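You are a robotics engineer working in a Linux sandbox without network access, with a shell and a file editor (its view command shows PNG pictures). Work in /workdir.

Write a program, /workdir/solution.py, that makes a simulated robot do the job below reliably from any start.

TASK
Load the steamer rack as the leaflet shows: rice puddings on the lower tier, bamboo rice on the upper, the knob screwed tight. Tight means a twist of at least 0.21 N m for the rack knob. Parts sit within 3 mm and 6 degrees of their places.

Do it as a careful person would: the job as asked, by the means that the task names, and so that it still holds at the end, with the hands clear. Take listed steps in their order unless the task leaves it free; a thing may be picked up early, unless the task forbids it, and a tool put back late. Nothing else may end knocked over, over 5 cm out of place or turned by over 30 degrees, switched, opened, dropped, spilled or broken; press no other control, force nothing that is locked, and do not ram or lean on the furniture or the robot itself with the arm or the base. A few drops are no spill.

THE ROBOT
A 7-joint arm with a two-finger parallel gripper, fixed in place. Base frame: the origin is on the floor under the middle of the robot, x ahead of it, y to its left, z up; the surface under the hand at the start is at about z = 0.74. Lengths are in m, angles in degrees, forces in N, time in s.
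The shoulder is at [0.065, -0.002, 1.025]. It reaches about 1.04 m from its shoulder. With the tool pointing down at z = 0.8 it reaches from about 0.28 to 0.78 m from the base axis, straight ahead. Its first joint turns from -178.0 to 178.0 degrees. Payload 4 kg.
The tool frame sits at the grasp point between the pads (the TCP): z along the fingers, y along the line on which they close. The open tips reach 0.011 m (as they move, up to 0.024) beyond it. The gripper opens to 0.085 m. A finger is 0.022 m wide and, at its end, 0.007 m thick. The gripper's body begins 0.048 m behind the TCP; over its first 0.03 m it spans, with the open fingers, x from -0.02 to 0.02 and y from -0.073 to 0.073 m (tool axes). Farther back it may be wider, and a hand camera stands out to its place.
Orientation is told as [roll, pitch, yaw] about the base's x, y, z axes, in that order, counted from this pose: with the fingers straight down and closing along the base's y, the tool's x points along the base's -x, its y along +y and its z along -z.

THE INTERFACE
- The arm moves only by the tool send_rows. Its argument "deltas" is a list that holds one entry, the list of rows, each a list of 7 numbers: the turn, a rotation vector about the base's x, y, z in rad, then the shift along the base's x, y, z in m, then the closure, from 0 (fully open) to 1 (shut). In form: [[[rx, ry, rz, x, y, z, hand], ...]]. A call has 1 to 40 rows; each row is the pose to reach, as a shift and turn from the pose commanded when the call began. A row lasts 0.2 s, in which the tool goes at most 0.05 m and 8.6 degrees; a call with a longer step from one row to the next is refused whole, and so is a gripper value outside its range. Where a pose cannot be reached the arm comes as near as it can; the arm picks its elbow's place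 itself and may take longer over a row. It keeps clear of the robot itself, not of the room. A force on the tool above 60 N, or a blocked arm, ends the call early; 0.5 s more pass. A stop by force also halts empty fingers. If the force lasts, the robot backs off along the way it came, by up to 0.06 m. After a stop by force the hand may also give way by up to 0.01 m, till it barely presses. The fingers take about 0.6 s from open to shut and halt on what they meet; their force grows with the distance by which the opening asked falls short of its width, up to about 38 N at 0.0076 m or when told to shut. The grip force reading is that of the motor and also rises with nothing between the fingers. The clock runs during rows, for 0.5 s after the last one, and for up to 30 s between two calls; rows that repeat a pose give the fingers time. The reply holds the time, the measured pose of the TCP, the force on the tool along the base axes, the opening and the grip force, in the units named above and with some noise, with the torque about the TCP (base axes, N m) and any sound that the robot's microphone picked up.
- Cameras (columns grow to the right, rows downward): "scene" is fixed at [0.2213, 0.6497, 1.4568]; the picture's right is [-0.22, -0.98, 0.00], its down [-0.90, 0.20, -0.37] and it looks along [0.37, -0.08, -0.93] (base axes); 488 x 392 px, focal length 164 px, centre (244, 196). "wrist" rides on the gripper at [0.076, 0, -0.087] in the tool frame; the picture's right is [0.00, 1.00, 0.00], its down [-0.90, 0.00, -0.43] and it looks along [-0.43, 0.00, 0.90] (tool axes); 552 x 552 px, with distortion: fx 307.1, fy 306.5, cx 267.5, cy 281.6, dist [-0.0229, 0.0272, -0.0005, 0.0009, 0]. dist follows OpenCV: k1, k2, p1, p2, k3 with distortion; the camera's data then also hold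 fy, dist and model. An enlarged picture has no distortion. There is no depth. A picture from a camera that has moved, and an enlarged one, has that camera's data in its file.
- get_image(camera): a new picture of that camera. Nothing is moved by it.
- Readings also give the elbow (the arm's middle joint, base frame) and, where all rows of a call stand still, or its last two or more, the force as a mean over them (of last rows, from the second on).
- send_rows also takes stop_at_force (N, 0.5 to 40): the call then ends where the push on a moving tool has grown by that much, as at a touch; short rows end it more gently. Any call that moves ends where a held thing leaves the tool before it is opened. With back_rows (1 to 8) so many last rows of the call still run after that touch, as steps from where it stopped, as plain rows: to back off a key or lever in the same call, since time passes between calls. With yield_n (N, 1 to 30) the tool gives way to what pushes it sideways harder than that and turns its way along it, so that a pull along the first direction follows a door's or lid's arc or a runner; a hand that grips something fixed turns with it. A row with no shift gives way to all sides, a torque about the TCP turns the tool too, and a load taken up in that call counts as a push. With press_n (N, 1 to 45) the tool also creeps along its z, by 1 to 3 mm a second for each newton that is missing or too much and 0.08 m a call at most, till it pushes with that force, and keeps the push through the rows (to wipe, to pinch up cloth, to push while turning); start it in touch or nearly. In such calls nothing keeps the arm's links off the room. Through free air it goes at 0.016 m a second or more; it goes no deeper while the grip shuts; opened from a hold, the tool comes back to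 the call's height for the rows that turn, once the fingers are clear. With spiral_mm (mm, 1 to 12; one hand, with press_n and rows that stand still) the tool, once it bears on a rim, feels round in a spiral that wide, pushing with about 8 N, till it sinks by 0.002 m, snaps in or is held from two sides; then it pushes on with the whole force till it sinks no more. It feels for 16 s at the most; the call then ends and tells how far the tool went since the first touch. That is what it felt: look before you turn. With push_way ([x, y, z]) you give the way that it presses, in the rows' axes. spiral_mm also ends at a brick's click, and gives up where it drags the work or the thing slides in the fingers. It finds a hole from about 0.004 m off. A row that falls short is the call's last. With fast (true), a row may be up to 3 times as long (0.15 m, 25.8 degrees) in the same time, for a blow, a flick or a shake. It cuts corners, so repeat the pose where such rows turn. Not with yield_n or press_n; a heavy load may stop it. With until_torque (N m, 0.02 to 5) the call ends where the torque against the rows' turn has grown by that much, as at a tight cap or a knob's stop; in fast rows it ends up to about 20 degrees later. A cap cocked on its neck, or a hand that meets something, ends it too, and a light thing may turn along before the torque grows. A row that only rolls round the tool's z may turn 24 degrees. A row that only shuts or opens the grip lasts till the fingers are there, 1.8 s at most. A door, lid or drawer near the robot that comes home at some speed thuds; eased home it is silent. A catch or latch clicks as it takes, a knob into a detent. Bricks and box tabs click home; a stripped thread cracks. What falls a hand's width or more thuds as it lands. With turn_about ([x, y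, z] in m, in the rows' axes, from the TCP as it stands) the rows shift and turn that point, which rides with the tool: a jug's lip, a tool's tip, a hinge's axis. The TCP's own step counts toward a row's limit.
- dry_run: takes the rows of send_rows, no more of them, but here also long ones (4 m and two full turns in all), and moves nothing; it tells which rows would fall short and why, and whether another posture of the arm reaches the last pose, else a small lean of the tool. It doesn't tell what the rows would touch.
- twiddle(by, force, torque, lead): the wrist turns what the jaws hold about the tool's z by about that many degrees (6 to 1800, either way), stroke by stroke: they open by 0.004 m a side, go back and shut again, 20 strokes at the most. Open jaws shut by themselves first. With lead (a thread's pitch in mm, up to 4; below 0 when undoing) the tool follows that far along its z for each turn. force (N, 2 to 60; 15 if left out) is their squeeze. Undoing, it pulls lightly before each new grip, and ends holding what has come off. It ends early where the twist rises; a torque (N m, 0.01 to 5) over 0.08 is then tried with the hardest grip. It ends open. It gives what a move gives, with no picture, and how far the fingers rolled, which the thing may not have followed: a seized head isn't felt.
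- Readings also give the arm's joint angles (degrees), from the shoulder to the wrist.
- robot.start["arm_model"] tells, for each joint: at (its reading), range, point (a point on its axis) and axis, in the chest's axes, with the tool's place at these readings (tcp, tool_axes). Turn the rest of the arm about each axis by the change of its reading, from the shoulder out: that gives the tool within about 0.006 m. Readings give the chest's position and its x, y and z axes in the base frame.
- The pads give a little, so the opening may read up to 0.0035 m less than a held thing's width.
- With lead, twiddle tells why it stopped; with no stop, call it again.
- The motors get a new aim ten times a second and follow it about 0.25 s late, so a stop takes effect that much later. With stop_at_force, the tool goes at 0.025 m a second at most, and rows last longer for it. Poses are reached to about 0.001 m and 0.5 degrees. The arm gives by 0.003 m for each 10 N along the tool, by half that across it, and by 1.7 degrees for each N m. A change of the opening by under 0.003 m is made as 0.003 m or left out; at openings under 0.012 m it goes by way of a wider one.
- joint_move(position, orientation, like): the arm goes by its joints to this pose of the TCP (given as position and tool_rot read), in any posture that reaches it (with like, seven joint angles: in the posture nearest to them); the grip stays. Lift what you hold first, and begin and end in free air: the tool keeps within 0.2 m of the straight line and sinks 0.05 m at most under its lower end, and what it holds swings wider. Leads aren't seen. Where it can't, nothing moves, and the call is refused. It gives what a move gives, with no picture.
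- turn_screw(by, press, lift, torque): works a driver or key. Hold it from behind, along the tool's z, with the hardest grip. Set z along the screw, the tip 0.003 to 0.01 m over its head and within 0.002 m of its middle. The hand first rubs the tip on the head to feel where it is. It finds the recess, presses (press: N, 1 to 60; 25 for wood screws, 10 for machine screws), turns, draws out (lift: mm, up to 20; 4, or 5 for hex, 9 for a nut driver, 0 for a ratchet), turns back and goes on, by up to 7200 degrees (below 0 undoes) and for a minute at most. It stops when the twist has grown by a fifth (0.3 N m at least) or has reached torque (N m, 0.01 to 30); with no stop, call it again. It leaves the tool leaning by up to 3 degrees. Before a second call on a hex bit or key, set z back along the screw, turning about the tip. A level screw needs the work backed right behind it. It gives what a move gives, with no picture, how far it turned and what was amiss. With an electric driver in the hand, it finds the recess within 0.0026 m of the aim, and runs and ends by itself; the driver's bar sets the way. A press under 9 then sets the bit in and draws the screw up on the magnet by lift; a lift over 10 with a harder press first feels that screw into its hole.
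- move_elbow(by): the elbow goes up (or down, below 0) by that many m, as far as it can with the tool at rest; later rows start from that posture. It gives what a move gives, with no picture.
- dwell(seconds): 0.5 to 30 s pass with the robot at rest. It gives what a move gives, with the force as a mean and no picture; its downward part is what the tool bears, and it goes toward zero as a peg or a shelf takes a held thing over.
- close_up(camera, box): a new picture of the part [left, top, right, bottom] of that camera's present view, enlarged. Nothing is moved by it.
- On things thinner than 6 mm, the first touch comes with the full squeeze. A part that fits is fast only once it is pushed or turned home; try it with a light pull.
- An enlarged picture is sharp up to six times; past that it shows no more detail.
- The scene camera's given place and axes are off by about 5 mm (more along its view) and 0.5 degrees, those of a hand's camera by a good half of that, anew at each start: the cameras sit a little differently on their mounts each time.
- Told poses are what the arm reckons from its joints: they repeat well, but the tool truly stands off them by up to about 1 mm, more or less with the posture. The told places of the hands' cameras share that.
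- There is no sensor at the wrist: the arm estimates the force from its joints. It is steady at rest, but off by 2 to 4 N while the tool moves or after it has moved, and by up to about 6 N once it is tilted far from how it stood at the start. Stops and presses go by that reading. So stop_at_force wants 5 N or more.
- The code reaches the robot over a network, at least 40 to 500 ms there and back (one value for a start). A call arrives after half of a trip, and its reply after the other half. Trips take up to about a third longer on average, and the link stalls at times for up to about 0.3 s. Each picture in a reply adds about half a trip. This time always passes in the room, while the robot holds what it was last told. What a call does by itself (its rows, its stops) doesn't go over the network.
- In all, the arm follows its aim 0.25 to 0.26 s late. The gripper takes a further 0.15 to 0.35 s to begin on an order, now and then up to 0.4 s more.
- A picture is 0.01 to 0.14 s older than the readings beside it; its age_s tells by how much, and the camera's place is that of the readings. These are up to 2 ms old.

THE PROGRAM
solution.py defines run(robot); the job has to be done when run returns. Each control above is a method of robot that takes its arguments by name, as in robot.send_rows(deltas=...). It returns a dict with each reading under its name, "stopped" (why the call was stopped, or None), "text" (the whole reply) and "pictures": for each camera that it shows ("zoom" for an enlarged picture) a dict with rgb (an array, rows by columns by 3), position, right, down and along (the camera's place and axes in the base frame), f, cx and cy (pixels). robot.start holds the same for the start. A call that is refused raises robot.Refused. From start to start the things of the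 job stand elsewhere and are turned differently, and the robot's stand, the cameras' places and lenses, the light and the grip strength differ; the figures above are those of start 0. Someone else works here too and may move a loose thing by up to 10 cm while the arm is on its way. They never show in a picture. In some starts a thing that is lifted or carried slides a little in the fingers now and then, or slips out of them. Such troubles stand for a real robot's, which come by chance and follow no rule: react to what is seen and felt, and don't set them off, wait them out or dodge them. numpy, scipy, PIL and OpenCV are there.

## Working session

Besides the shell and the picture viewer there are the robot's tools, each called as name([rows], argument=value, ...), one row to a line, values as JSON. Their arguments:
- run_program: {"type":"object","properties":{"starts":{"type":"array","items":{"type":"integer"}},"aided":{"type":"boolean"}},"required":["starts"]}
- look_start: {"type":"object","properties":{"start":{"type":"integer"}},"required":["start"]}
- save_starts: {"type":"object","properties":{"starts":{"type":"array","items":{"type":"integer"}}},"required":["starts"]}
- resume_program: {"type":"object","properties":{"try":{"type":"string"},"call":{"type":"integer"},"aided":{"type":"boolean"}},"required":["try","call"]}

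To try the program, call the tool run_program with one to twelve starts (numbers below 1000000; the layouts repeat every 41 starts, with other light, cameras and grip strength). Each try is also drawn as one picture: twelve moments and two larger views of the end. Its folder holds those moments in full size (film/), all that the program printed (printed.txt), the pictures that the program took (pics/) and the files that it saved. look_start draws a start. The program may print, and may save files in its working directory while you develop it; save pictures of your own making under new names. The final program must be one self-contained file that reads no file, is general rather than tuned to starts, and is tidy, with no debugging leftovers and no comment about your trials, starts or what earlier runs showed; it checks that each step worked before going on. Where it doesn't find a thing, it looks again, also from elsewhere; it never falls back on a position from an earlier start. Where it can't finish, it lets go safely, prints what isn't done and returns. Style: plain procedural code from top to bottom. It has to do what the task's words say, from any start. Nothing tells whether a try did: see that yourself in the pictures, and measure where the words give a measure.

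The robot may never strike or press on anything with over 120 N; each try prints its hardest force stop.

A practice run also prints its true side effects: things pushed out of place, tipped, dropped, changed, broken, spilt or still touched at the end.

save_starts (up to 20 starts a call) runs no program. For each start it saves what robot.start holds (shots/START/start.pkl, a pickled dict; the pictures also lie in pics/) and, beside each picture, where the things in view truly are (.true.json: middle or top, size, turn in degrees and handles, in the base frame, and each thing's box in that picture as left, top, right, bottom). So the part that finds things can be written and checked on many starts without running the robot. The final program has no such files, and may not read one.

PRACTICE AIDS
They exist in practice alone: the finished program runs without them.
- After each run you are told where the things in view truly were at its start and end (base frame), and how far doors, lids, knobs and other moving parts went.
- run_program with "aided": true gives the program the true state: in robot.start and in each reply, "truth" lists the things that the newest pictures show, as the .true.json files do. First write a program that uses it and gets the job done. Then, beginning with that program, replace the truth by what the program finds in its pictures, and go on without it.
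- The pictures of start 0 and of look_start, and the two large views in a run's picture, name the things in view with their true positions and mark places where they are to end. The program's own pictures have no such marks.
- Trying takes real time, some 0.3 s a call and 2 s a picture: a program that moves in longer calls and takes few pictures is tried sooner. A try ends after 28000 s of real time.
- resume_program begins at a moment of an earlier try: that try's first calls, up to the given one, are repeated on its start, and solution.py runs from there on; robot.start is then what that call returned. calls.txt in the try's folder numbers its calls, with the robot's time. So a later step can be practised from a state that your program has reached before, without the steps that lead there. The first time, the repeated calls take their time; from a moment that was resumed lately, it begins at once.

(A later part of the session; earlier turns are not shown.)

```bash
cd /workdir && wc main.py && sed -n 1,330p main.py
```

```text
  992  6253 45394 main.py
"""Load the steamer rack as its leaflet shows.

Onto the pan's post go: a tier, five rice puddings, a spacer, a tier, five bamboo rice tubes,
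a spacer, the drip hood and the knob. Parts are found by matching their round edges in the
wrist camera's pictures. Lengths are in m and angles in degrees unless said otherwise.

The tool's attitude is told by two angles: its heading, the direction in which the camera
stands out, and its lean toward that side. The fingers always close along a level line.
"""
from functools import lru_cache
from types import SimpleNamespace

import cv2
import numpy as np
from scipy.optimize import least_squares
from scipy.spatial.transform import Rotation

MM = 0.001
UP = np.array([0.0, 0.0, 1.0])

# ---------------------------------------------------------------- the parts

PLATE = 2.5 * MM            # a tier's face above its foot
SEAT_RADIUS = 57 * MM       # from a tier's hub to its five seats
COLLAR = 28 * MM            # the lower tier rests on the pan's collar
POST_TOP = 206 * MM
TRAY_FLOOR = 3.3 * MM
SKIRT = {"hood": 8 * MM}    # how far a part hangs below what carries it

# Edges are level circles (x, y, radius, height above the part's foot), in mm. One that a wall may
# hide also has the least and the greatest outward slope of the lines of sight along which it shows.
TIER_EDGES = [(0, 0, 11, 28), (0, 0, 5.5, 28), (0, 0, 84, 2.5)] + [
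    (r * np.cos(np.radians(a + 72 * k)), r * np.sin(np.radians(a + 72 * k)), size, z)
    for k in range(5)
    for r, a, size, z in [(57, 0, 23.1, 9.3)] + [(r, a, 2.8, 2.5) for r, a in (
        (22, 0), (45, 0), (57, 0), (69, 0), (57, 12.09), (57, -12.09),
        (26, 36), (40, 36), (55, 36), (73, 28.65), (73, 43.35))]]
EDGES = {
    "pan": [(0, 0, 91, 20), (0, 0, 88, 20), (0, 0, 12, 28), (0, 0, 83.2, 2.5, -np.inf, 0.25)],
    "tier": TIER_EDGES,
    "hood": [(0, 0, 87.8, 2.3), (0, 0, 11, 34), (0, 0, 5.5, 34)],
    "spacer": [(0, 0, 11, 40), (0, 0, 7.6, 40), (0, 0, 11, 0, 0, np.inf)],
    "cup": [(0, 0, 24.4, 41.7), (0, 0, 21.85, 41.7)],
    "tube": [(0, 0, 20.4, 51.7), (0, 0, 16.35, 51.7)],
    "knob": [(0, 0, 12, 24), (0, 0, 14.9, 20)],
}
COUNT = {"tier": 2, "pan": 1, "hood": 1, "cup": 5, "tube": 5, "spacer": 2, "knob": 1}
RADIUS = {"pan": 91 * MM, "tier": 84 * MM, "hood": 88 * MM, "spacer": 11 * MM, "knob": 15.5 * MM,
          "cup": 24.4 * MM, "tube": 20.4 * MM}
HEIGHT = {"pan": 20 * MM, "tier": 28 * MM, "hood": 34 * MM, "spacer": 40 * MM, "knob": 24 * MM,
          "cup": 41.7 * MM, "tube": 51.7 * MM}
# The room that a part takes, as columns (radius, top) in mm.
OUTLINE = {"pan": [(91, 20), (5, 206)], "tier": [(84, 10), (11, 28)], "hood": [(88, 10), (11, 34)],
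           "spacer": [(11, 40)], "knob": [(15.5, 24)], "cup": [(24.4, 42)], "tube": [(20.4, 52)]}
# Where a part is taken: its width there, the height above its foot of the point that lies
# between the pads, and how far the fingertips reach beyond that point.
GRIP = {"tier": (22 * MM, 21 * MM, 10 * MM), "hood": (22 * MM, 29 * MM, 10 * MM),
        "spacer": (22 * MM, 33 * MM, 10 * MM), "knob": (31 * MM, 14 * MM, 10 * MM),
        "cup": (48.8 * MM, 41.7 * MM, 17 * MM), "tube": (40.8 * MM, 41.7 * MM, 12 * MM),
        "pan": (10 * MM, 60 * MM, 10 * MM)}
TWIST = 0.32                # N m; the knob is tight from 0.21 on

# ---------------------------------------------------------------- the robot

TOOL_DOWN = np.diag([-1.0, 1.0, -1.0])
SHOULDER = np.array([0.06, 0.0, 1.025])
UPPER_ARM, FOREARM, WRIST_TO_TCP = 0.4208, 0.3143, 0.3095
REACH = 0.727               # from the shoulder to the wrist, with the elbow still bent
FAR = 0.665                 # farther out than this, the upright hand does not get above the post
FULL_GAP = 85 * MM
OPENING = 14 * MM           # the fingers go down to a part this much wider than it
HOVER = 30 * MM             # a pudding or a tube comes in from the side this high over its seat
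POST_LEAN = 39              # with this lean the post passes by the hand
TRAVEL = 0.28               # height of the TCP above the table at which all clears the post
# The hand behind the fingers, as boxes (x from, x to, half width, z from, z to) in mm.
HAND_BOXES = [(-20, 20, 68, -78, -25), (-62, -37, 16, -119, -82), (60, 92, 20, -95, -79),
              (60, 103, 20, -115, -95), (40, 95, 46, -165, -135)]
HAND_BARRELS = [(38, -140, -78), (46, -220, -140)]

S = SimpleNamespace()       # what is known of the robot and the table just now


class Trouble(Exception):
    """A step did not go as it should."""


class Part:
    """A part's kind, the middle of its foot, its axes, and how well a picture bore them out."""

    def __init__(self, kind, at, axes, score=0.0):
        self.kind, self.at, self.axes, self.score = kind, at, axes, float(score)


# ---------------------------------------------------------------- geometry

def wrap(angle, period=360):
    return (angle + period / 2) % period - period / 2


def level(angle):
    """The level unit vector of a direction."""
    return np.array([np.cos(np.radians(angle)), np.sin(np.radians(angle)), 0.0])


def direction(vector):
    return np.degrees(np.arctan2(vector[1], vector[0]))


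def azimuth(point):
    return direction(point - SHOULDER)


def apart(a, b):
    """The distance of two points as seen from above."""
    return np.hypot(a[0] - b[0], a[1] - b[1])


def spin(angle):
    return Rotation.from_euler("z", angle, degrees=True).as_matrix()


def tilt_of(axes):
    return np.degrees(np.arccos(min(1.0, axes[2, 2])))


def tool_axes(heading, lean):
    return Rotation.from_euler("yz", [-lean, heading - 180], degrees=True).as_matrix() @ TOOL_DOWN


def fingertips(gap):
    """How far the fingertips reach beyond the TCP at an opening."""
    return np.sqrt(0.057 ** 2 - (gap / 2 - 0.005) ** 2) - 0.033


# ---------------------------------------------------------------- moving

def note(reply):
    """Take over the readings of a reply."""
    S.at = np.array(reply["position"])
    S.axes = Rotation.from_euler("xyz", reply["tool_rot"], degrees=True).as_matrix() @ TOOL_DOWN
    roughly = azimuth(S.at) + reply["joint angles"][6]
    S.heading = roughly + wrap(direction(S.axes[:, 1]) + 90 - roughly)
    S.lean = np.degrees(np.arcsin(-S.axes[2, 0]))
    S.gap = reply["finger_gap"]
    S.force = np.array(reply["force"])
    return reply


def within_reach(point, axes):
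    """The point, drawn toward the robot as far as the arm's length asks for."""
    wrist = point - WRIST_TO_TCP * axes[:, 2] - SHOULDER
    excess = np.hypot(wrist[0], wrist[1]) - np.sqrt(REACH ** 2 - wrist[2] ** 2)
    return point - max(excess, 0.0) * level(direction(wrist))


def move(goal, heading, lean, step=0.045, guard=None):
    """Ease the TCP to a pose, in an arc round the base. Tells whether it went all the way."""
    first = np.array([apart(S.at, SHOULDER), azimuth(S.at), S.at[2], S.heading, S.lean])
    last = np.array([apart(goal, SHOULDER), azimuth(goal), goal[2], heading, lean])
    change = last - first
    way = np.linalg.norm([change[0], np.radians(change[1]) * max(first[0], last[0]), change[2]])
    way += WRIST_TO_TCP * np.radians(abs(change[4]) + abs(change[3] * np.sin(np.radians(lean)))) / 2
    turn = np.hypot(change[3], change[4])
    legs = int(max(way / step / 25, turn / 180)) + 1
    count = int(1.5 * max(way / step, turn / 7.5) / legs) + 2
    for leg in range(legs):
        rows = []
        for t in np.arange(1, count + 1) / count:
            out, round_, z, row_heading, row_lean = first + (leg + t * t * (3 - 2 * t)) / legs * change
            axes = tool_axes(row_heading, row_lean)
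            point = within_reach(SHOULDER * [1, 1, 0] + out * level(round_) + z * UP, axes)
            rows.append([*Rotation.from_matrix(axes @ S.axes.T).as_rotvec(), *(point - S.at), S.closure])
        stops = {"stop_at_force": guard} if guard else {}
        reply = note(S.robot.send_rows(deltas=[np.array(rows).tolist()], **stops))
        if S.held and S.gap < GRIP[S.held.kind][0] - 9 * MM:
            lost, S.held = S.held, None
            raise Trouble(f"the {lost.kind} slipped out of the fingers")
        if reply["stopped"] or np.linalg.norm(S.at - point) > 5 * MM or np.abs(S.axes - axes).max() > 0.05:
            return False
    return True


def go(goal, heading, lean):
    """A move through free air, which nothing should stop."""
    for _ in range(2):
        if move(goal, heading, lean):
            return
    raise Trouble("the arm was stopped on its way")


def rise():
    """Go straight up until the hand and what it holds clear the post."""
    if S.at[2] < S.table + TRAVEL - 0.01:
        go(np.array([*S.at[:2], S.table + TRAVEL]), S.heading, S.lean)


def travel(goal, heading, lean):
    """Go up, across above the post, and down to a pose."""
    rise()
    height = max(goal[2], S.table + TRAVEL)
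    ends = [(S.at, S.heading - azimuth(S.at), S.lean), (goal, heading - azimuth(goal), lean)]
    # The wrist cannot bend far enough to lean the hand away from the robot: it passes there upright.
    upright = not S.held and (ends[0][1] * ends[1][1] < 0 or min(abs(ends[0][1]), abs(ends[1][1])) < 60)
    for point, turn, tilt in ends:
        if tilt > 20 and (upright or apart(point, SHOULDER) > 0.72 and apart(S.at, goal) > 0.15):
            corner = SHOULDER + min(apart(point, SHOULDER), 0.64) * level(azimuth(point))
            go(np.array([*corner[:2], max(point[2], height)]), azimuth(point) + turn, 0 if upright else tilt)
    go(np.array([*goal[:2], height]), heading, lean)
    if goal[2] < height:
        go(goal, heading, lean)


def settle(goal, heading, lean):
    """Go to a pose nearby and take out what the arm leaves over."""
    for _ in range(3):
        go(goal, heading, lean)
        if np.linalg.norm(S.at - goal) < 0.8 * MM:
            break
    if np.linalg.norm(S.at - goal) > 2 * MM:
        raise Trouble("a pose is out of reach")


def set_gap(gap):
    S.closure = float(np.clip(1 - gap / FULL_GAP, 0, 1))
    note(S.robot.send_rows(deltas=[[[0, 0, 0, 0, 0, 0, S.closure]] * 2]))


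# ---------------------------------------------------------------- pictures

def take_picture(box):
    """An enlarged wrist picture, with the camera's corrected pose and what may block its view."""
    raw = S.robot.close_up(camera="wrist", box=[int(v) for v in box])["pictures"]["zoom"]
    told = Rotation.from_matrix(np.array([raw["right"], raw["down"], raw["along"]]).T).as_matrix()
    return SimpleNamespace(
        rgb=np.asarray(raw["rgb"], np.float32), f=raw["f"], centre=np.array([raw["cx"], raw["cy"]]) - 0.5,
        at=raw["position"] + told @ S.camera_shift, axes=told @ S.camera_turn,
        scene=S.rack + ([in_hand()] if S.held else []), tcp=S.at, tool=S.axes, gap=S.gap)


def look(point, half):
    """A picture of what lies within `half` of a point."""
    seen = S.mount_axes.T @ (S.axes.T @ (point - S.at) - S.mount)
    depth = max(seen[2], 0.02)
    size = min(S.frame) / 2
    reach = np.clip(S.focal * half * np.linalg.norm(seen) / depth ** 2, size / 6, size)
    middle = np.clip(S.principal + S.focal * seen[:2] / depth, reach, S.frame - reach)
    return take_picture([*(middle - reach), *(middle + reach)])


def viewpoint(point, height, back, heading, lean):
    """Where the TCP is when the camera stands `height` above a point and `back` from it."""
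    return point + height * UP + back * level(heading) - tool_axes(heading, lean) @ S.mount


def project(pic, points):
    """The pixels and the depths of points."""
    seen = (points - pic.at) @ pic.axes
    depth = np.maximum(seen[..., 2], 1e-3)
    return pic.centre + pic.f * seen[..., :2] / depth[..., None], depth


def in_view(pic, pixels):
    return ((pixels > 3) & (pixels < np.array(pic.rgb.shape[1::-1]) - 4)).all(-1)


def sample(image, pixels):
    return cv2.remap(image, pixels.astype(np.float32), None, cv2.INTER_LINEAR, borderMode=cv2.BORDER_REPLICATE)


def edge_field(rgb, valid):
    """At each pixel, the edge's normal as a vector of twice its angle: long only at a sharp edge."""
    def tensor(blur):
        image = cv2.GaussianBlur(np.sqrt(rgb + 4), (0, 0), blur)
        gx, gy = cv2.Sobel(image, -1, 1, 0), cv2.Sobel(image, -1, 0, 1)
        return (gx * gx + gy * gy).sum(2), np.dstack([(gx * gx - gy * gy).sum(2), 2 * (gx * gy).sum(2)])

    energy, field = tensor(0.8)
    sharp = np.clip(energy - 1.3 * tensor(2.5)[0], 0, None)
    floor = 4 * np.percentile(energy[valid], 30) + 0.3 if valid.any() else 1
    return (field * (valid * sharp / (sharp + floor) / (energy + 1e-6))[..., None]).astype(np.float32)


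def hidden(pic, points, parts):
    """Which of the points lie behind the fingers or one of these parts."""
    rays = points - pic.at
    behind = np.zeros(len(points), bool)
    eye, toward = (pic.at - pic.tcp) @ pic.tool, rays @ pic.tool
    for face in (11 * MM, -11 * MM):
        share = (face - eye[0]) / toward[:, 0]
        _, y, z = (eye + share[:, None] * toward).T
        back, out = fingertips(pic.gap) - z, np.abs(y) - pic.gap / 2
        behind |= (share > 0) & (share < 1) & (back > 0) & (out > 0) & (out < 9 * MM + 0.7 * back)
    for part in parts:
        to_axis = (part.at - pic.at)[:2]
        nearest = rays[:, :2] @ to_axis / (rays[:, :2] ** 2).sum(1)
        for radius, top in OUTLINE[part.kind]:
            enter, leave = ((part.at[2] + z - pic.at[2]) / rays[:, 2] for z in (top * MM, 0))
            share = np.clip(nearest, enter, np.minimum(leave, 1))
            behind |= (enter < 1) & (np.linalg.norm(share[:, None] * rays[:, :2] - to_axis, axis=1) < radius * MM)
    return behind


@lru_cache
def edge_points(kind):
    """Points on a part's edges, their outward normals, and the slopes between which they show."""
    points, normals, slopes = [], [], []
    for x, y, radius, z, *shows in EDGES[kind]:
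        count = 8 if radius == 2.8 else int(24 + radius * 1.5)
        normals += [level(a) for a in np.arange(count) * 360 / count]
        points += [(np.array([x, y, z]) + radius * normal) * MM for normal in normals[-count:]]
        slopes += [shows or (-np.inf, np.inf)] * count
    return np.array(points), np.array(normals), np.array(slopes)


def shown(pic, part):
    """Which of a part's edge points a picture can show."""
    points, normals, slopes = edge_points(part.kind)
    placed = part.at + points @ part.axes.T
    outward = ((pic.at - placed) * (normals @ part.axes.T)).sum(1) / (pic.at - placed)[:, 2]
    others = [other for other in pic.scene if other.kind != part.kind or np.linalg.norm(other.at - part.at) > 0.035]
    return ((outward > slopes[:, 0]) & (outward < slopes[:, 1])
            & in_view(pic, project(pic, placed)[0]) & ~hidden(pic, placed, others))


def search(pic, guess, half, cell, yaws, count, spacing):
    """The best fits of a part shifted by up to `half` from a guess and turned by one of the yaws."""
    points, normals, _ = edge_points(guess.kind)
    inner, rim = int(half / cell), int(RADIUS[guess.kind] / cell) + 4
    steps = np.arange(-inner - rim, inner + rim + 1) * cell
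    grid = guess.at + np.dstack(np.meshgrid(steps, steps)) @ guess.axes[:, :2].T
```

```bash
cd /workdir && sed -n 330,660p main.py
```

```text
    grid = guess.at + np.dstack(np.meshgrid(steps, steps)) @ guess.axes[:, :2].T
    fields = {}
    for z in np.unique(points[:, 2]):
        pixels, _ = project(pic, grid + z * guess.axes[:, 2])
        fields[z] = edge_field(sample(pic.rgb, pixels), in_view(pic, pixels))
    scores = []
    for yaw in yaws:
        cells = np.round((points @ spin(yaw).T)[:, :2] / cell).astype(int) + rim
        twice = 2 * np.arctan2(normals[:, 1], normals[:, 0]) + 2 * np.radians(yaw)
        used = shown(pic, Part(guess.kind, guess.at, guess.axes @ spin(yaw))) | (half > 0.05)
        score = 0
        for z, field in fields.items():
            on = used & (points[:, 2] == z)
            stencil = np.zeros((2 * rim + 1, 2 * rim + 1, 2), np.float32)
            np.add.at(stencil, (cells[on, 1], cells[on, 0]), np.c_[np.cos(twice[on]), np.sin(twice[on])])
            score = score + cv2.matchTemplate(field, stencil, cv2.TM_CCORR) / max(used.sum(), 0.2 * len(used))
        scores.append(score)
    best, turned = np.max(scores, 0), np.argmax(scores, 0)
    found = []
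    for _ in range(count):
        row, column = np.unravel_index(best.argmax(), best.shape)
        found.append(Part(guess.kind, grid[row + rim, column + rim],
                          guess.axes @ spin(yaws[turned[row, column]]), best[row, column]))
        cv2.circle(best, (int(column), int(row)), int(spacing / cell), -1, -1)
    return found


def refine(pic, part, rise_slack, tilt_slack):
    """Fit a part's pose to the picture's edges; height and tilt may give by about their slack."""
    points, normals, _ = edge_points(part.kind)
    tangents = np.cross(UP, normals)
    image = cv2.GaussianBlur(np.sqrt(pic.rgb + 4), (0, 0), 0.8)
    yaw_slack = 3 if part.kind == "tier" else 1e-3
    prior = 1 / np.array([0.01, 0.01, rise_slack, *np.radians([tilt_slack, tilt_slack, yaw_slack])]) ** 2
    pivot = points[:, 2].mean() * UP
    total = np.zeros(6)
    for window in np.array([2.0, 1.5, 1.0, 0.7, 0.6, 0.6, 0]) * MM:
        axes = Rotation.from_rotvec(total[3:]).as_matrix() @ part.axes
        centre = part.at + part.axes @ pivot + total[:3]
        arms = (points - pivot) @ axes.T
        pixels, depth = project(pic, centre + arms)
        along = project(pic, centre + arms + 1e-5 * tangents @ axes.T)[0] - pixels
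        across = along[:, ::-1] * [1, -1] / (np.linalg.norm(along, axis=1)[:, None] + 1e-12)
        seen = shown(pic, Part(part.kind, centre - axes @ pivot, axes))
        if not window or seen.sum() < 12:
            break
        span = np.maximum(window * pic.f / depth, 1.5)
        offsets = span[:, None] * np.linspace(-1, 1, 25)
        probes = pixels[:, None] + offsets[..., None] * across[:, None]
        strength = np.linalg.norm(sample(image, probes + 0.7 * across[:, None])
                                  - sample(image, probes - 0.7 * across[:, None]), axis=2)
        peak = (strength * np.exp(-0.7 * np.linspace(-1, 1, 25) ** 2)).argmax(1)
        near_peak = np.clip(strength - 0.7 * strength[np.arange(len(peak)), peak][:, None], 0, None)
        near_peak *= np.abs(offsets - offsets[np.arange(len(peak)), peak][:, None]) < 2
        miss = (near_peak * offsets).sum(1) / (near_peak.sum(1) + 1e-9) * depth / pic.f
        contrast = strength.max(1) ** 2
        trust = seen * (peak > 0) * (peak < 24) * contrast / (contrast + 0.3 ** 2)
        slope = -((pixels - pic.centre) * across).sum(1) / pic.f
        push = np.c_[across, slope] @ pic.axes.T
        jacobian = np.c_[push, np.cross(arms, push)]
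        change = np.zeros(6)
        for _ in range(4):
            weight = trust / (1 + ((miss - jacobian @ change) / (0.35 * window)) ** 2)
            weight *= 12 / (trust.sum() + 1) / (0.1 * MM) ** 2
            change = np.linalg.solve((jacobian.T * weight) @ jacobian + np.diag(prior),
                                     (jacobian.T * weight) @ miss - prior * total)
        total += change
    field = edge_field(pic.rgb, np.ones(pic.rgb.shape[:2], bool))
    slack = np.maximum(0.3 * MM * pic.f / depth, 0.7)[:, None] * np.linspace(-1, 1, 5)
    twice = np.c_[across[:, 0] ** 2 - across[:, 1] ** 2, 2 * across.prod(1)]
    agreement = (sample(field, pixels[:, None] + slack[..., None] * across[:, None]) * twice[:, None]).sum(2).max(1)
    score = agreement[seen].sum() / max(seen.sum(), 0.2 * len(seen))
    return Part(part.kind, centre - axes @ pivot, axes, score)


def colour(pic, part, radius, z):
    """The median colour on a circle round a part; radius and height in mm."""
    around = np.array([level(a) for a in range(0, 360, 15)])
    pixels, _ = project(pic, part.at + (radius * around + z * UP) * MM @ part.axes.T)
    return np.median(sample(pic.rgb, pixels[None])[0], 0) + 2


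def warmth(rgb):
    return (rgb[0] - rgb[2]) / (rgb[0] + rgb[2])


def looks_right(pic, part):
    """Whether the colours agree with the part that the edges suggest."""
    if part.kind == "cup":
        pudding, date = colour(pic, part, 14, 37), colour(pic, part, 6, 40)
        return warmth(pudding) > 0.03 and date[1] < 0.8 * pudding[1]
    if part.kind == "tube":
        rim, rice = colour(pic, part, 18.4, 51.7), colour(pic, part, 11, 48)
        return warmth(rim) > 0.08 and warmth(rice) > 0.15 and rice[1] / rice[0] < rim[1] / rim[0]
    if part.kind == "spacer":
        rim, bore = colour(pic, part, 9.3, 40), colour(pic, part, 4, 40)
        return (warmth(rim) > 0.05 or warmth(bore) > 0.15) and rim[1] > 0.62 * rim[0] and bore[1] < 0.9 * rim[1]
    if part.kind == "knob":
        flank, ground = colour(pic, part, 13.5, 21), colour(pic, part, 32, 10)
        return flank[1] < 0.7 * ground[1] and abs(warmth(flank)) < 0.25 and warmth(ground) < 0.18
    return True


def locate(pic, guess, half, turn=6, rises=(0,), rise_slack=0.5 * MM, tilt_slack=0.01):
    """The best fit of a part within `half` of a guess; a tier may also have turned by `turn`."""
    cell = (0.8 if RADIUS[guess.kind] > 0.05 else 0.5) * MM
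    yaws = np.arange(-turn, turn + 1, 2.0) if guess.kind == "tier" else (0,)
    fits = []
    for lift in rises:
        fits += search(pic, Part(guess.kind, guess.at + lift * UP, guess.axes), half, cell, yaws, 4, 4 * cell)
    fits = [guess] + sorted(fits, key=lambda fit: -fit.score)[:4]
    return max((refine(pic, fit, rise_slack, tilt_slack) for fit in fits), key=lambda fit: fit.score)


# ---------------------------------------------------------------- finding the parts

def candidates(pic, kinds, middle, half):
    """All that might be parts of these kinds, standing within `half` of `middle`."""
    found = []
    for kind in kinds:
        big = RADIUS[kind] > 0.05
        foot = np.array([*middle[:2], S.table + (TRAY_FLOOR if kind in ("cup", "tube") else 0)])
        yaws = np.arange(0, 72, 3.0) if kind == "tier" else (0,)
        found += search(pic, Part(kind, foot, np.eye(3)), half, (1.5 if big else 1.0) * MM, yaws,
                        COUNT[kind] + (1 if big else 8), RADIUS[kind])
    return [part for part in found if part.score > 0.4 and looks_right(pic, part)]


def adopt(found, kinds):
    """Make the best candidates that do not overlap the known loose parts of these kinds."""
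    S.loose = [part for part in S.loose if part.kind not in kinds]
    for part in sorted(found, key=lambda part: (list(COUNT).index(part.kind), -part.score)):
        if len(loose(part.kind)) < wanted(part.kind) and all(
                apart(part.at, other.at) > RADIUS[part.kind] + RADIUS[other.kind] - 8 * MM
                for other in S.loose + S.rack):
            S.loose.append(part)
    return all(len(loose(kind)) == wanted(kind) for kind in kinds)


def loose(kind):
    return [part for part in S.loose if part.kind == kind]


def wanted(kind):
    """How many parts of a kind are not in the rack yet."""
    return COUNT[kind] - sum(part.kind == kind for part in S.rack)


def survey(kinds):
    """Sweep the table with the camera until the parts of these kinds are all found."""
    set_gap(FULL_GAP)
    found = []
    for shift, height in ((0, 0.44), (16, 0.40), (-8, 0.39)):
        for out, bearing in ((0.38, 85), (0.62, 90), (0.62, 62), (0.38, 50), (0.62, 34),
                             (0.38, 15), (0.62, 6), (0.62, -22), (0.38, -20)):
            below = np.array([*SHOULDER[:2], S.table]) + out * level(bearing + shift)
            travel(viewpoint(below, height, 0, bearing + shift, -20), bearing + shift, -20)
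            pic = take_picture([0, 0, S.frame[0], 0.62 * S.frame[1]])
            found += candidates(pic, kinds, below + 0.1 * level(bearing + shift), 0.36)
            if adopt(found, kinds) and all(part.score > 0.65 for kind in kinds for part in loose(kind)):
                return
        if adopt(found, kinds):
            return
    raise Trouble("not found: " + ", ".join(kind for kind in kinds if len(loose(kind)) < wanted(kind)))


def calibrate(tier):
    """Find how the camera truly sits on the hand, and the table's height, from views of a tier."""
    views = []
    for turn, lean, height, back in ((110, POST_LEAN, 0.29, 0.21), (120, 0, 0.22, 0.05), (0, 0, 0.22, 0.05),
                                   (0, -20, 0.36, 0), (-120, 0, 0.22, 0.05), (-110, POST_LEAN, 0.29, 0.21)):
        heading = azimuth(tier.at) + turn
        travel(viewpoint(tier.at, height, back, heading, lean), heading, lean)
        pic = look(tier.at, 0.105)
        fit = locate(pic, tier, 0.03, rises=(-5 * MM, 0, 5 * MM), rise_slack=0.01, tilt_slack=2)
        if fit.score > 0.6:
            views.append((pic, fit))
    if len(views) < 5:
        return False

    def misfit(x):
        errors = [x[:3] / (5 * MM), x[3:6] / np.radians(0.5), [(x[8] - S.table) / (3 * MM)]]
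        for pic, fit in views:
            turn = pic.axes @ Rotation.from_rotvec(x[3:6]).as_matrix() @ pic.axes.T
            errors.append((pic.at + pic.axes @ x[:3] + turn @ (fit.at - pic.at) - x[6:9]) / (0.3 * MM))
            axes = turn @ fit.axes
            errors.append(np.array([*np.degrees(axes[:2, 2]), wrap(direction(axes[:, 0]) - x[9], 72)]) / 0.12)
        return np.concatenate(errors)

    start = np.array([*np.zeros(6), *views[0][1].at, direction(views[0][1].axes[:, 0])])
    best = least_squares(misfit, start, x_scale="jac")
    if np.sqrt(np.mean(best.fun ** 2)) > 3:
        return False
    S.camera_shift, S.camera_turn = best.x[:3], Rotation.from_rotvec(best.x[3:6]).as_matrix()
    S.table = best.x[8]
    return True


def find_parts():
    """Set the camera right on the nearer tier, then find all the parts."""
    for _ in range(3):
        survey(["tier"])
        if calibrate(min(loose("tier"), key=lambda tier: apart(tier.at, SHOULDER))):
            break
    else:
        raise Trouble("the views of a tier do not agree")
    survey(list(COUNT))
    S.pan = loose("pan")[0]
    S.loose.remove(S.pan)
    S.rack.append(S.pan)
    S.pan_stood = S.pan.at


def top_of_rack():
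    """The uppermost of the wide parts in the rack: the pan, a tier or the hood."""
    return [part for part in S.rack if RADIUS[part.kind] > 0.05][-1]


def follow(part, fit):
    """Take note that a part of the rack was seen at a new pose; the rest has gone along."""
    shift = (fit.at - part.at) * [1, 1, 0]
    for other in S.rack:
        other.at = other.at + shift
    part.at, part.axes = fit.at, fit.axes


def fit_top(pic, half):
    """Take the pose of the rack's top from a picture, if it shows; an uneven load tilts a tier."""
    top = top_of_rack()
    guesses = (top, Part(top.kind, top.at, spin(direction(top.axes[:, 0]))))
    fit = max((locate(pic, guess, half, rise_slack=1 * MM, tilt_slack=0.01 if top is S.pan else 2)
               for guess in guesses), key=lambda fit: fit.score)
    if fit.score > 0.6:
        follow(top, fit)
    return fit.score > 0.6


def find_rack():
    """With an empty hand, look for the rack from above, also from other sides."""
    top = top_of_rack()
    known = Part(top.kind, top.at, top.axes)
    for turn in (0, 90, -90):
        heading = azimuth(known.at) + turn
        travel(viewpoint(S.pan.at, 0.46, 0, heading, -20), heading, -20)
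        pic = look(known.at, 0.21)
        yaws = np.arange(-36, 36, 2.0) if top.kind == "tier" else (0,)
        for guess in [known] + search(pic, known, 0.13, 1.2 * MM, yaws, 3, 0.02):
            follow(top, guess)
            if fit_top(pic, 4 * MM):
                return
        follow(top, known)
    raise Trouble("the rack was not found")


# ---------------------------------------------------------------- room for the hand

@lru_cache
def hand_points(gap):
    """Points on the outside of the hand, in the tool's frame."""
    tip, side = fingertips(gap) / MM, gap / 2 / MM
    points = [(x, y, z) for x0, x1, half, z0, z1 in HAND_BOXES for x in np.linspace(x0, x1, 5)
              for y in np.linspace(-half, half, half // 5 + 2) for z in np.linspace(z0, z1, 3)]
    points += [(x, sign * (side + out), tip - back) for x in (-11, 0, 11) for sign in (-1, 1)
               for out, back in ((0, 0), (7, 0), (10, 20), (22, 35))]
    points += [(*(radius * level(a)[:2]), z) for radius, z0, z1 in HAND_BARRELS
               for a in range(0, 360, 12) for z in np.linspace(z0, z1, 7)]
    return np.array(points) * MM


def clearance(point, axes, gap, ignored):
    """How near the hand comes to the parts, and to the leaflet that leans behind them."""
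    hand = point + hand_points(gap) @ axes.T
    columns = np.array([(*part.at[:2], radius * MM, part.at[2] + top * MM) for part in S.loose + S.rack
                        if part not in ignored for radius, top in OUTLINE[part.kind]])
    sideways = np.linalg.norm(hand[:, None, :2] - columns[:, :2], axis=2) - columns[:, 2]
    limit = max(apart(S.pan.at, SHOULDER) + 0.11, apart(point, SHOULDER) + 0.045)
    behind = limit + 0.3 * (hand[:, 2] - S.table) - np.linalg.norm(hand[:, :2] - SHOULDER[:2], axis=1)
    return min(np.maximum(sideways, hand[:, 2:] - columns[:, 3]).min(), behind.min())


def strain(point, axes):
    """How far a pose lies outside of what the arm does with ease; 0 within."""
    wrist = point - WRIST_TO_TCP * axes[:, 2] - SHOULDER
    length = np.linalg.norm(wrist)
    slope = np.arcsin(wrist[2] / length) - np.arccos(
        np.clip((FOREARM ** 2 + length ** 2 - UPPER_ARM ** 2) / (2 * FOREARM * length), -1, 1))
    forearm = np.cos(slope) * level(direction(wrist)) + np.sin(slope) * UP
    bend = np.degrees(np.arccos(forearm @ axes[:, 2]))
    return sum(max(0, excess) for excess in (
        3 * (length - REACH) / MM, (length - REACH) / MM / 10 + 1.5, (0.29 - length) / MM / 2, 25 - bend, bend - 105))


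def merit(part, heading, lean, lift, ignored):
    """How well the hand can hold a part where it stands, and go up by `lift` from there."""
    point, axes = grip_point(part, heading, lean), tool_axes(heading, lean)
    room = clearance(point, axes, GRIP[part.kind][0] + OPENING, ignored)
    return min(room / MM, 3 * room / MM, 15) - max(strain(point, axes), strain(point + lift * UP, axes))


# ---------------------------------------------------------------- taking and carrying

def grip_point(part, heading, lean):
    """Where the TCP is when the fingers hold a part as they should."""
    width, height, beyond = GRIP[part.kind]
    return part.at + height * part.axes[:, 2] - (fingertips(width) - beyond) * tool_axes(heading, lean)[:, 2]


def in_hand():
    """The held part as it hangs just now."""
    return Part(S.held.kind, S.at + S.axes @ S.held.at, S.axes @ S.held.axes)


def hold(part):
    """Take note of how a part sits in the fingers."""
    S.held = Part(part.kind, S.axes.T @ (part.at - S.at), S.axes.T @ part.axes)


def carry_point(place, heading, lean):
    """Where the TCP is when the held part's foot is at a place."""
    return place - tool_axes(heading, lean) @ S.held.at


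def look_at(part, margin=0.02):
    return look(part.at + HEIGHT[part.kind] / 2 * UP, max(RADIUS[part.kind], HEIGHT[part.kind] / 2) + margin)


def descend(part, height, heading, lean):
    """Go down gently until the open fingers are this high above their hold on a part."""
    if not move(grip_point(part, heading, lean) + height * UP, heading, lean, step=0.004, guard=7):
        raise Trouble(f"the hand met something on its way down to the {part.kind}")
```

```bash
cd /workdir && sed -n 660,992p main.py; cat build.py; cat tr.sh
```

```text
def approach(part, heading, lean):
    """Bring the open fingers above a part, and see twice on the way down just where it stands."""
    set_gap(GRIP[part.kind][0] + OPENING)
    travel(grip_point(part, heading, lean) + 0.07 * UP, heading, lean)
    for height in (0.03, 0):
        pic = look_at(part)
        fit = locate(pic, part, 0.012, rise_slack=1 * MM)
        if fit.score < 0.5 or height and not looks_right(pic, fit):
            raise Trouble(f"the {part.kind} is not where it was")
        part.at, part.axes = fit.at, fit.axes
        descend(part, height, heading, lean)


def grasp(part):
    """Close the fingers on a part that stands between them."""
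    set_gap(0)
    if abs(S.gap - GRIP[part.kind][0]) > 6 * MM:
        raise Trouble(f"the fingers missed the {part.kind}")
    hold(part)


def pick(part, heading, lean):
    """Take a loose part and lift it."""
    approach(part, heading, lean)
    grasp(part)
    S.loose.remove(part)
    S.origin = (part, heading, lean)
    go(S.at + 0.02 * UP, heading, lean)


def check_grip():
    """See how the held part sits in the fingers now."""
    part = in_hand()
    fit = locate(look_at(part, 0.012), part, 6 * MM, turn=36, rises=np.arange(0, -13, -3) * MM,
                 rise_slack=3 * MM, tilt_slack=2)
    if fit.score > 0.45:
        hold(fit)


def set_down(place, heading, lean):
    """Lower the held part gently until it rests at about this place; tells where its foot got to."""
    move(carry_point(place + 4 * MM * UP, heading, lean), heading, lean, step=0.006, guard=8)
    move(carry_point(place - 3 * MM * UP, heading, lean), heading, lean, step=0.0012, guard=5)
    return in_hand()


def release(opening):
    width, S.held = S.gap, None
    set_gap(width + opening)


def let_go():
    """Free the hand: what it holds goes back to where it came from."""
    if S.held:
        part, heading, lean = S.origin
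        travel(carry_point(part.at + 0.03 * UP, heading, lean), heading, lean)
        set_down(part.at, heading, lean)
        release(OPENING)
        S.loose.append(part)
    elif S.closure == 1:
        set_gap(S.gap + OPENING)
    rise()


def carry_over_rack(heading, lean):
    """Bring the held part above the post, and see where the rack is and how the part hangs."""
    travel(np.array([*S.pan.at[:2], S.table + TRAVEL]), heading, lean)
    if not fit_top(look_at(top_of_rack()), 0.02):
        raise Trouble("the rack is not where it was")
    check_grip()


def seen_near(expected):
    """A part that was just put down, as a picture shows it."""
    return locate(look_at(expected), expected, 10 * MM, turn=36, rises=(0, 5 * MM, -5 * MM), rise_slack=3 * MM,
                  tilt_slack=5 if expected.kind in ("cup", "tube") else 2)


def in_place(fit, place):
    return (fit.score > 0.55 and apart(fit.at, place) < 3.5 * MM and -5 * MM < fit.at[2] - place[2] < 4 * MM
            and tilt_of(fit.axes) < 6)


def draw_near(kind):
    """If the pan stands too far out for the arm, slide it a little toward the robot by its post."""
    pull = min(apart(S.pan.at, SHOULDER) - FAR, 0.04 - apart(S.pan.at, S.pan_stood))
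    if pull < 8 * MM:
        return
    places = [S.pan.at - pull * level(azimuth(S.pan.at) + turn) for turn in (0, 12, -12, 24, -24)]
    place = max(places, key=lambda at: min(
        [0.01] + [apart(at, part.at) - RADIUS[kind] - RADIUS[part.kind] for part in S.loose]))
    heading = max((azimuth(S.pan.at) + turn for turn in (135, -135, 150, -150, 120, -120)),
                  key=lambda heading: merit(S.pan, heading, POST_LEAN, 0.2, [S.pan]))
    approach(S.pan, heading, POST_LEAN)
    grasp(S.pan)
    arrived = move(S.at + (place - S.pan.at) * [1, 1, 0], heading, POST_LEAN, step=0.004, guard=15)
    S.pan.at = np.array([*in_hand().at[:2], S.pan.at[2]])
    release(OPENING)
    if not arrived:
        raise Trouble("the pan does not slide")


# ---------------------------------------------------------------- parts that go onto the post

def next_foot(kind):
    """Where the foot of the next part on the post comes to lie."""
    below = [part for part in S.rack if part.kind in ("tier", "spacer", "hood")]
    top = COLLAR + sum(HEIGHT[part.kind] - SKIRT.get(part.kind, 0) for part in below)
    return np.array([*S.pan.at[:2], S.table + top - SKIRT.get(kind, 0)])


def plan_threading(kind):
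    """Which part to take, and the hand's headings at the part and at the post."""
    target, plans = Part(kind, next_foot(kind), np.eye(3)), []
    tiers = [direction(part.axes[:, 0]) for part in S.rack if part.kind == "tier"]
    yaw = tiers[0] if tiers else azimuth(S.pan.at) + 180

    def options(part, side, lift, ignored):
        return [(azimuth(part.at) + side * turn,
                 merit(part, azimuth(part.at) + side * turn, POST_LEAN, lift, ignored) - abs(turn - 130) / 30)
                for turn in range(69, 166, 3)]

    for side in (1, -1):
        at_post = options(target, side, S.table + TRAVEL - 0.03 - target.at[2],
                          [part for part in S.rack if part.kind in ("pan", "spacer")])
        for part in loose(kind):
            for take, first in options(part, side, 0.07, [part]):
                for put, second in at_post:
                    askew = wrap(direction(part.axes[:, 0]) + put - take - yaw, 72) if kind == "tier" else 0
                    if abs(askew) <= 1.5:
                        plans.append((min(first, second) + (first + second) / 10, part, take, put - askew))
    return max(plans, key=lambda plan: plan[0])[1:]


def find_pan(heading):
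    """Look at the pan's rim as the hand will stand at the post, unless a wide part in the hand hides it."""
    travel(S.pan.at * [1, 1, 0] + 0.11 * level(heading) + (S.table + TRAVEL) * UP, heading, POST_LEAN)
    pic = look(S.pan.at + 0.02 * UP, 0.11)
    if S.held and shown(pic, S.pan).mean() < 0.2:
        return
    fit = locate(pic, S.pan, 0.02)
    if fit.score < 0.55:
        raise Trouble("the pan is not where it was")
    follow(S.pan, fit)


def lower_over_post(axis, depth, heading, lean):
    """Bring the held part's bore over the post's tip, and down by more than `depth`."""
    tip = np.array([*axis[:2], S.table + POST_TOP])
    for ahead, aside in ((0, 0), (1.5, 0), (-1.5, 0), (0, 1.5), (0, -1.5), (3, 0), (-3, 0)):
        aim = tip + (ahead * level(heading) + aside * level(heading + 90)) * MM
        settle(carry_point(aim + 6 * MM * UP, heading, lean), heading, lean)
        move(carry_point(aim - (depth + 6 * MM) * UP, heading, lean), heading, lean, step=depth / 9, guard=5.5)
        if in_hand().at[2] < tip[2] - depth:
            return
        go(S.at + (tip[2] + 0.02 - in_hand().at[2]) * UP, heading, lean)
        check_grip()
    raise Trouble(f"the {S.held.kind} does not go onto the post")


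def thread(kind):
    """Put a tier, a spacer or the hood onto the post and lower it all the way."""
    part, take, heading = plan_threading(kind)
    if kind != "spacer":
        find_pan(heading)
    pick(part, take, POST_LEAN)
    find_pan(heading)
    check_grip()
    lower_over_post(S.pan.at, 28 * MM, heading, POST_LEAN)
    foot = next_foot(kind)
    expected = Part(kind, foot, spin(direction(set_down(foot, heading, POST_LEAN).axes[:, 0])))
    release(OPENING)
    for _ in range(3):
        go(np.array([*S.at[:2], min(S.at[2] + 0.07, S.table + TRAVEL)]), heading, POST_LEAN)
        fit = seen_near(expected)
        if in_place(fit, foot):
            return S.rack.append(fit)
    raise Trouble(f"the {kind} is not seen in its place")


# ---------------------------------------------------------------- puddings and bamboo rice

def seat(number):
    """The middle of a seat on the uppermost tier."""
    tier = top_of_rack()
    return tier.at + tier.axes @ (SEAT_RADIUS * level(72 * number) + PLATE * UP)


def plan_seating(kind):
    """Which part goes to which seat, with the hand's two headings and its lean."""
    free = [n for n in range(5) if all(part.kind != kind or apart(part.at, seat(n)) > 0.03 for part in S.rack)]
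    number = max(free, key=lambda n: apart(seat(n), SHOULDER))
    part = min(loose(kind), key=lambda part: apart(part.at, SHOULDER))
    target, outward, plans = Part(kind, seat(number), np.eye(3)), direction(seat(number) - S.pan.at), []
    for lean in range(-12, 17, 4):
        turns = wrap(outward + np.arange(-56, 57, 4) - azimuth(target.at))
        second, put = max((merit(target, put, lean, HOVER, []), put)
                          for put in azimuth(target.at) + turns[abs(turns) <= 160])
        side = np.sign(put - azimuth(target.at))
        first, take = max((merit(part, azimuth(part.at) + turn, lean, 0.07, [part]) - abs(turn - 140 * side) / 150,
                           azimuth(part.at) + turn) for turn in range(-160, 161, 8))
        plans.append((min(first, second) + (first + second) / 10 - abs(lean) / 4, take, put, lean))
    return (part, number, *max(plans)[1:])


def lower_into_seat(number, heading, lean):
    """From just above a seat, set the held part into it; tells how it is then seen to stand."""
    kind = S.held.kind
    settle(carry_point(seat(number) + HOVER * UP, heading, lean), heading, lean)
    fit_top(look_at(top_of_rack(), 0), 4 * MM)
    check_grip()
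    settle(carry_point(seat(number) + 12 * MM * UP, heading, lean), heading, lean)
    move(carry_point(seat(number), heading, lean), heading, lean, step=0.002, guard=6)
    release(9 * MM)
    go(S.at + HOVER * UP, heading, lean)
    return seen_near(Part(kind, seat(number), np.eye(3)))


def load(kind):
    """Set a pudding or a tube into a free seat, and set it anew if it rides on the seat's ring."""
    part, number, take, heading, lean = plan_seating(kind)
    pick(part, take, lean)
    carry_over_rack(heading, lean)
    aside = 0.055 * level(heading)
    travel(carry_point(seat(number) + HOVER * UP + aside, heading, lean), heading, lean)
    try:
        for attempt in range(4):
            if attempt:
                go(grip_point(part, heading, lean) + HOVER * UP, heading, lean)
                descend(part, 0, heading, lean)
                grasp(part)
                go(S.at + HOVER * UP, heading, lean)
            part = lower_into_seat(number, heading, lean)
            if in_place(part, seat(number)):
                return S.rack.append(part)
        raise Trouble(f"the {kind} does not sit in its seat")
    finally:
        go(S.at + aside, heading, lean)


# ---------------------------------------------------------------- the knob

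def tighten():
    """Turn the knob until its twist has stopped the wrist twice in a row."""
    S.held, stops = None, 0
    for _ in range(8):
        reply = note(S.robot.twiddle(by=90 if stops else 1800, force=15, torque=TWIST, lead=1))
        S.closure = 1 - S.gap / FULL_GAP
        if reply["stopped"] and "twist" not in reply["stopped"]:
            raise Trouble(reply["stopped"])
        stops = stops + 1 if reply["stopped"] else 0
        if stops == 2:
            return
    raise Trouble("the knob does not get tight")


def screw_on(kind):
    """Set the knob onto the thread, turn it tight, and see that it has come down onto the hood."""
    knob, hood = loose(kind)[0], top_of_rack()
    turn = max(range(-160, 161, 8), key=lambda turn: merit(knob, azimuth(knob.at) + turn, 0, 0.07, [knob])
               - abs(abs(turn) - 100) / 100)
    pick(knob, azimuth(knob.at) + turn, 0)
    heading = azimuth(S.pan.at) + 100
    carry_over_rack(heading, 0)
    hub = hood.at + HEIGHT["hood"] * hood.axes[:, 2]
    lower_over_post(hub, 7 * MM, heading, 0)
    tighten()
    foot = np.array([*hub[:2], next_foot(kind)[2]])
    for turn in (100, 10, -80):
        travel(foot + 0.1 * UP, azimuth(foot) + turn, 0)
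        fit = seen_near(Part(kind, foot, np.eye(3)))
        if in_place(fit, foot):
            return S.rack.append(fit)
    raise Trouble("the knob is not seen in its place")


# ---------------------------------------------------------------- the job

def begin(robot):
    """Start from the robot's first readings."""
    start = robot.start
    S.robot, S.held, S.closure, S.table = robot, None, 0.0, 0.74
    note(start)
    wrist = start["pictures"]["wrist"]
    S.mount = S.axes.T @ (wrist["position"] - S.at)
    S.mount_axes = S.axes.T @ Rotation.from_matrix(
        np.array([wrist["right"], wrist["down"], wrist["along"]]).T).as_matrix()
    S.focal, S.principal = wrist["f"], np.array([wrist["cx"], wrist["cy"]])
    S.frame = np.array(wrist["rgb"].shape[1::-1])
    S.camera_shift, S.camera_turn = np.zeros(3), np.eye(3)
    S.loose, S.rack = [], []


def insist(step, kind):
    """Do a step; after a trouble, free the hand, find the things anew and try again."""
    for attempt in range(5):
        try:
            if attempt:
                let_go()
                find_rack()
                survey([kind] if attempt == 1 and wanted(kind) else [other for other in COUNT if wanted(other)])
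            return step(kind)
        except Trouble as trouble:
            print(f"{kind}: {trouble}")
    raise Trouble(f"gave up on the {kind}")


def withdraw():
    """Put back what the hand still holds and take the hand away from the rack."""
    try:
        let_go()
        travel(SHOULDER + 0.33 * level(azimuth(S.at)) + 0.08 * UP, azimuth(S.at), 0)
    except (Trouble, S.robot.Refused) as trouble:
        print(f"The hand could not be withdrawn: {trouble}")


STEPS = ([(draw_near, "pan"), (thread, "tier")] + 5 * [(load, "cup")] + [(thread, "spacer"), (thread, "tier")]
         + 5 * [(load, "tube")] + [(thread, "spacer"), (thread, "hood"), (screw_on, "knob")])


def run(robot):
    begin(robot)
    try:
        find_parts()
        for step, kind in STEPS:
            insist(step, kind)
        print("The rack is loaded and its knob is tight.")
    except (Trouble, robot.Refused) as trouble:
        missing = ", ".join(f"{wanted(kind)} x {kind}" for kind in COUNT if kind != "pan" and wanted(kind))
        print(f"Not done ({trouble}). Not in their places: {missing}.")
    withdraw()
import sys,base64
s=open('main.py').read()+open('wrap.py').read()
if len(sys.argv)>1:
    # build.py run_start call stepindex [extra.py]
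    a,b=sys.argv[1].split('_')
    blob=base64.b64encode(open(f'runs/{int(a):03d}_start{b}/state_{int(sys.argv[2]):03d}.pkl','rb').read()).decode()
    s+=f'''
import base64 as _b64
def begin(robot):
    st = _pk.loads(_b64.b64decode("{blob}"))
    vars(S).update(st); S.robot = robot
    S.loose = [Part(**p) for p in st['loose']]; S.rack = [Part(**p) for p in st['rack']]; S.pan = S.rack[0]
    _D['call'] = {int(sys.argv[2])}
find_parts = lambda: None
STEPS = STEPS[{int(sys.argv[3])}:]
'''
    if len(sys.argv)>4: s+=open(sys.argv[4]).read()
open('solution.py','w').write(s)
#!/bin/bash
# tr.sh run : troubles of a run with the last fit before each
for d in runs/$(printf %03d $1)_start*; do grep -q TROUBLE $d/log.txt && { echo "== $d"; grep -B${2:-2} TROUBLE $d/log.txt | cut -c1-${3:-190}; }; done
```

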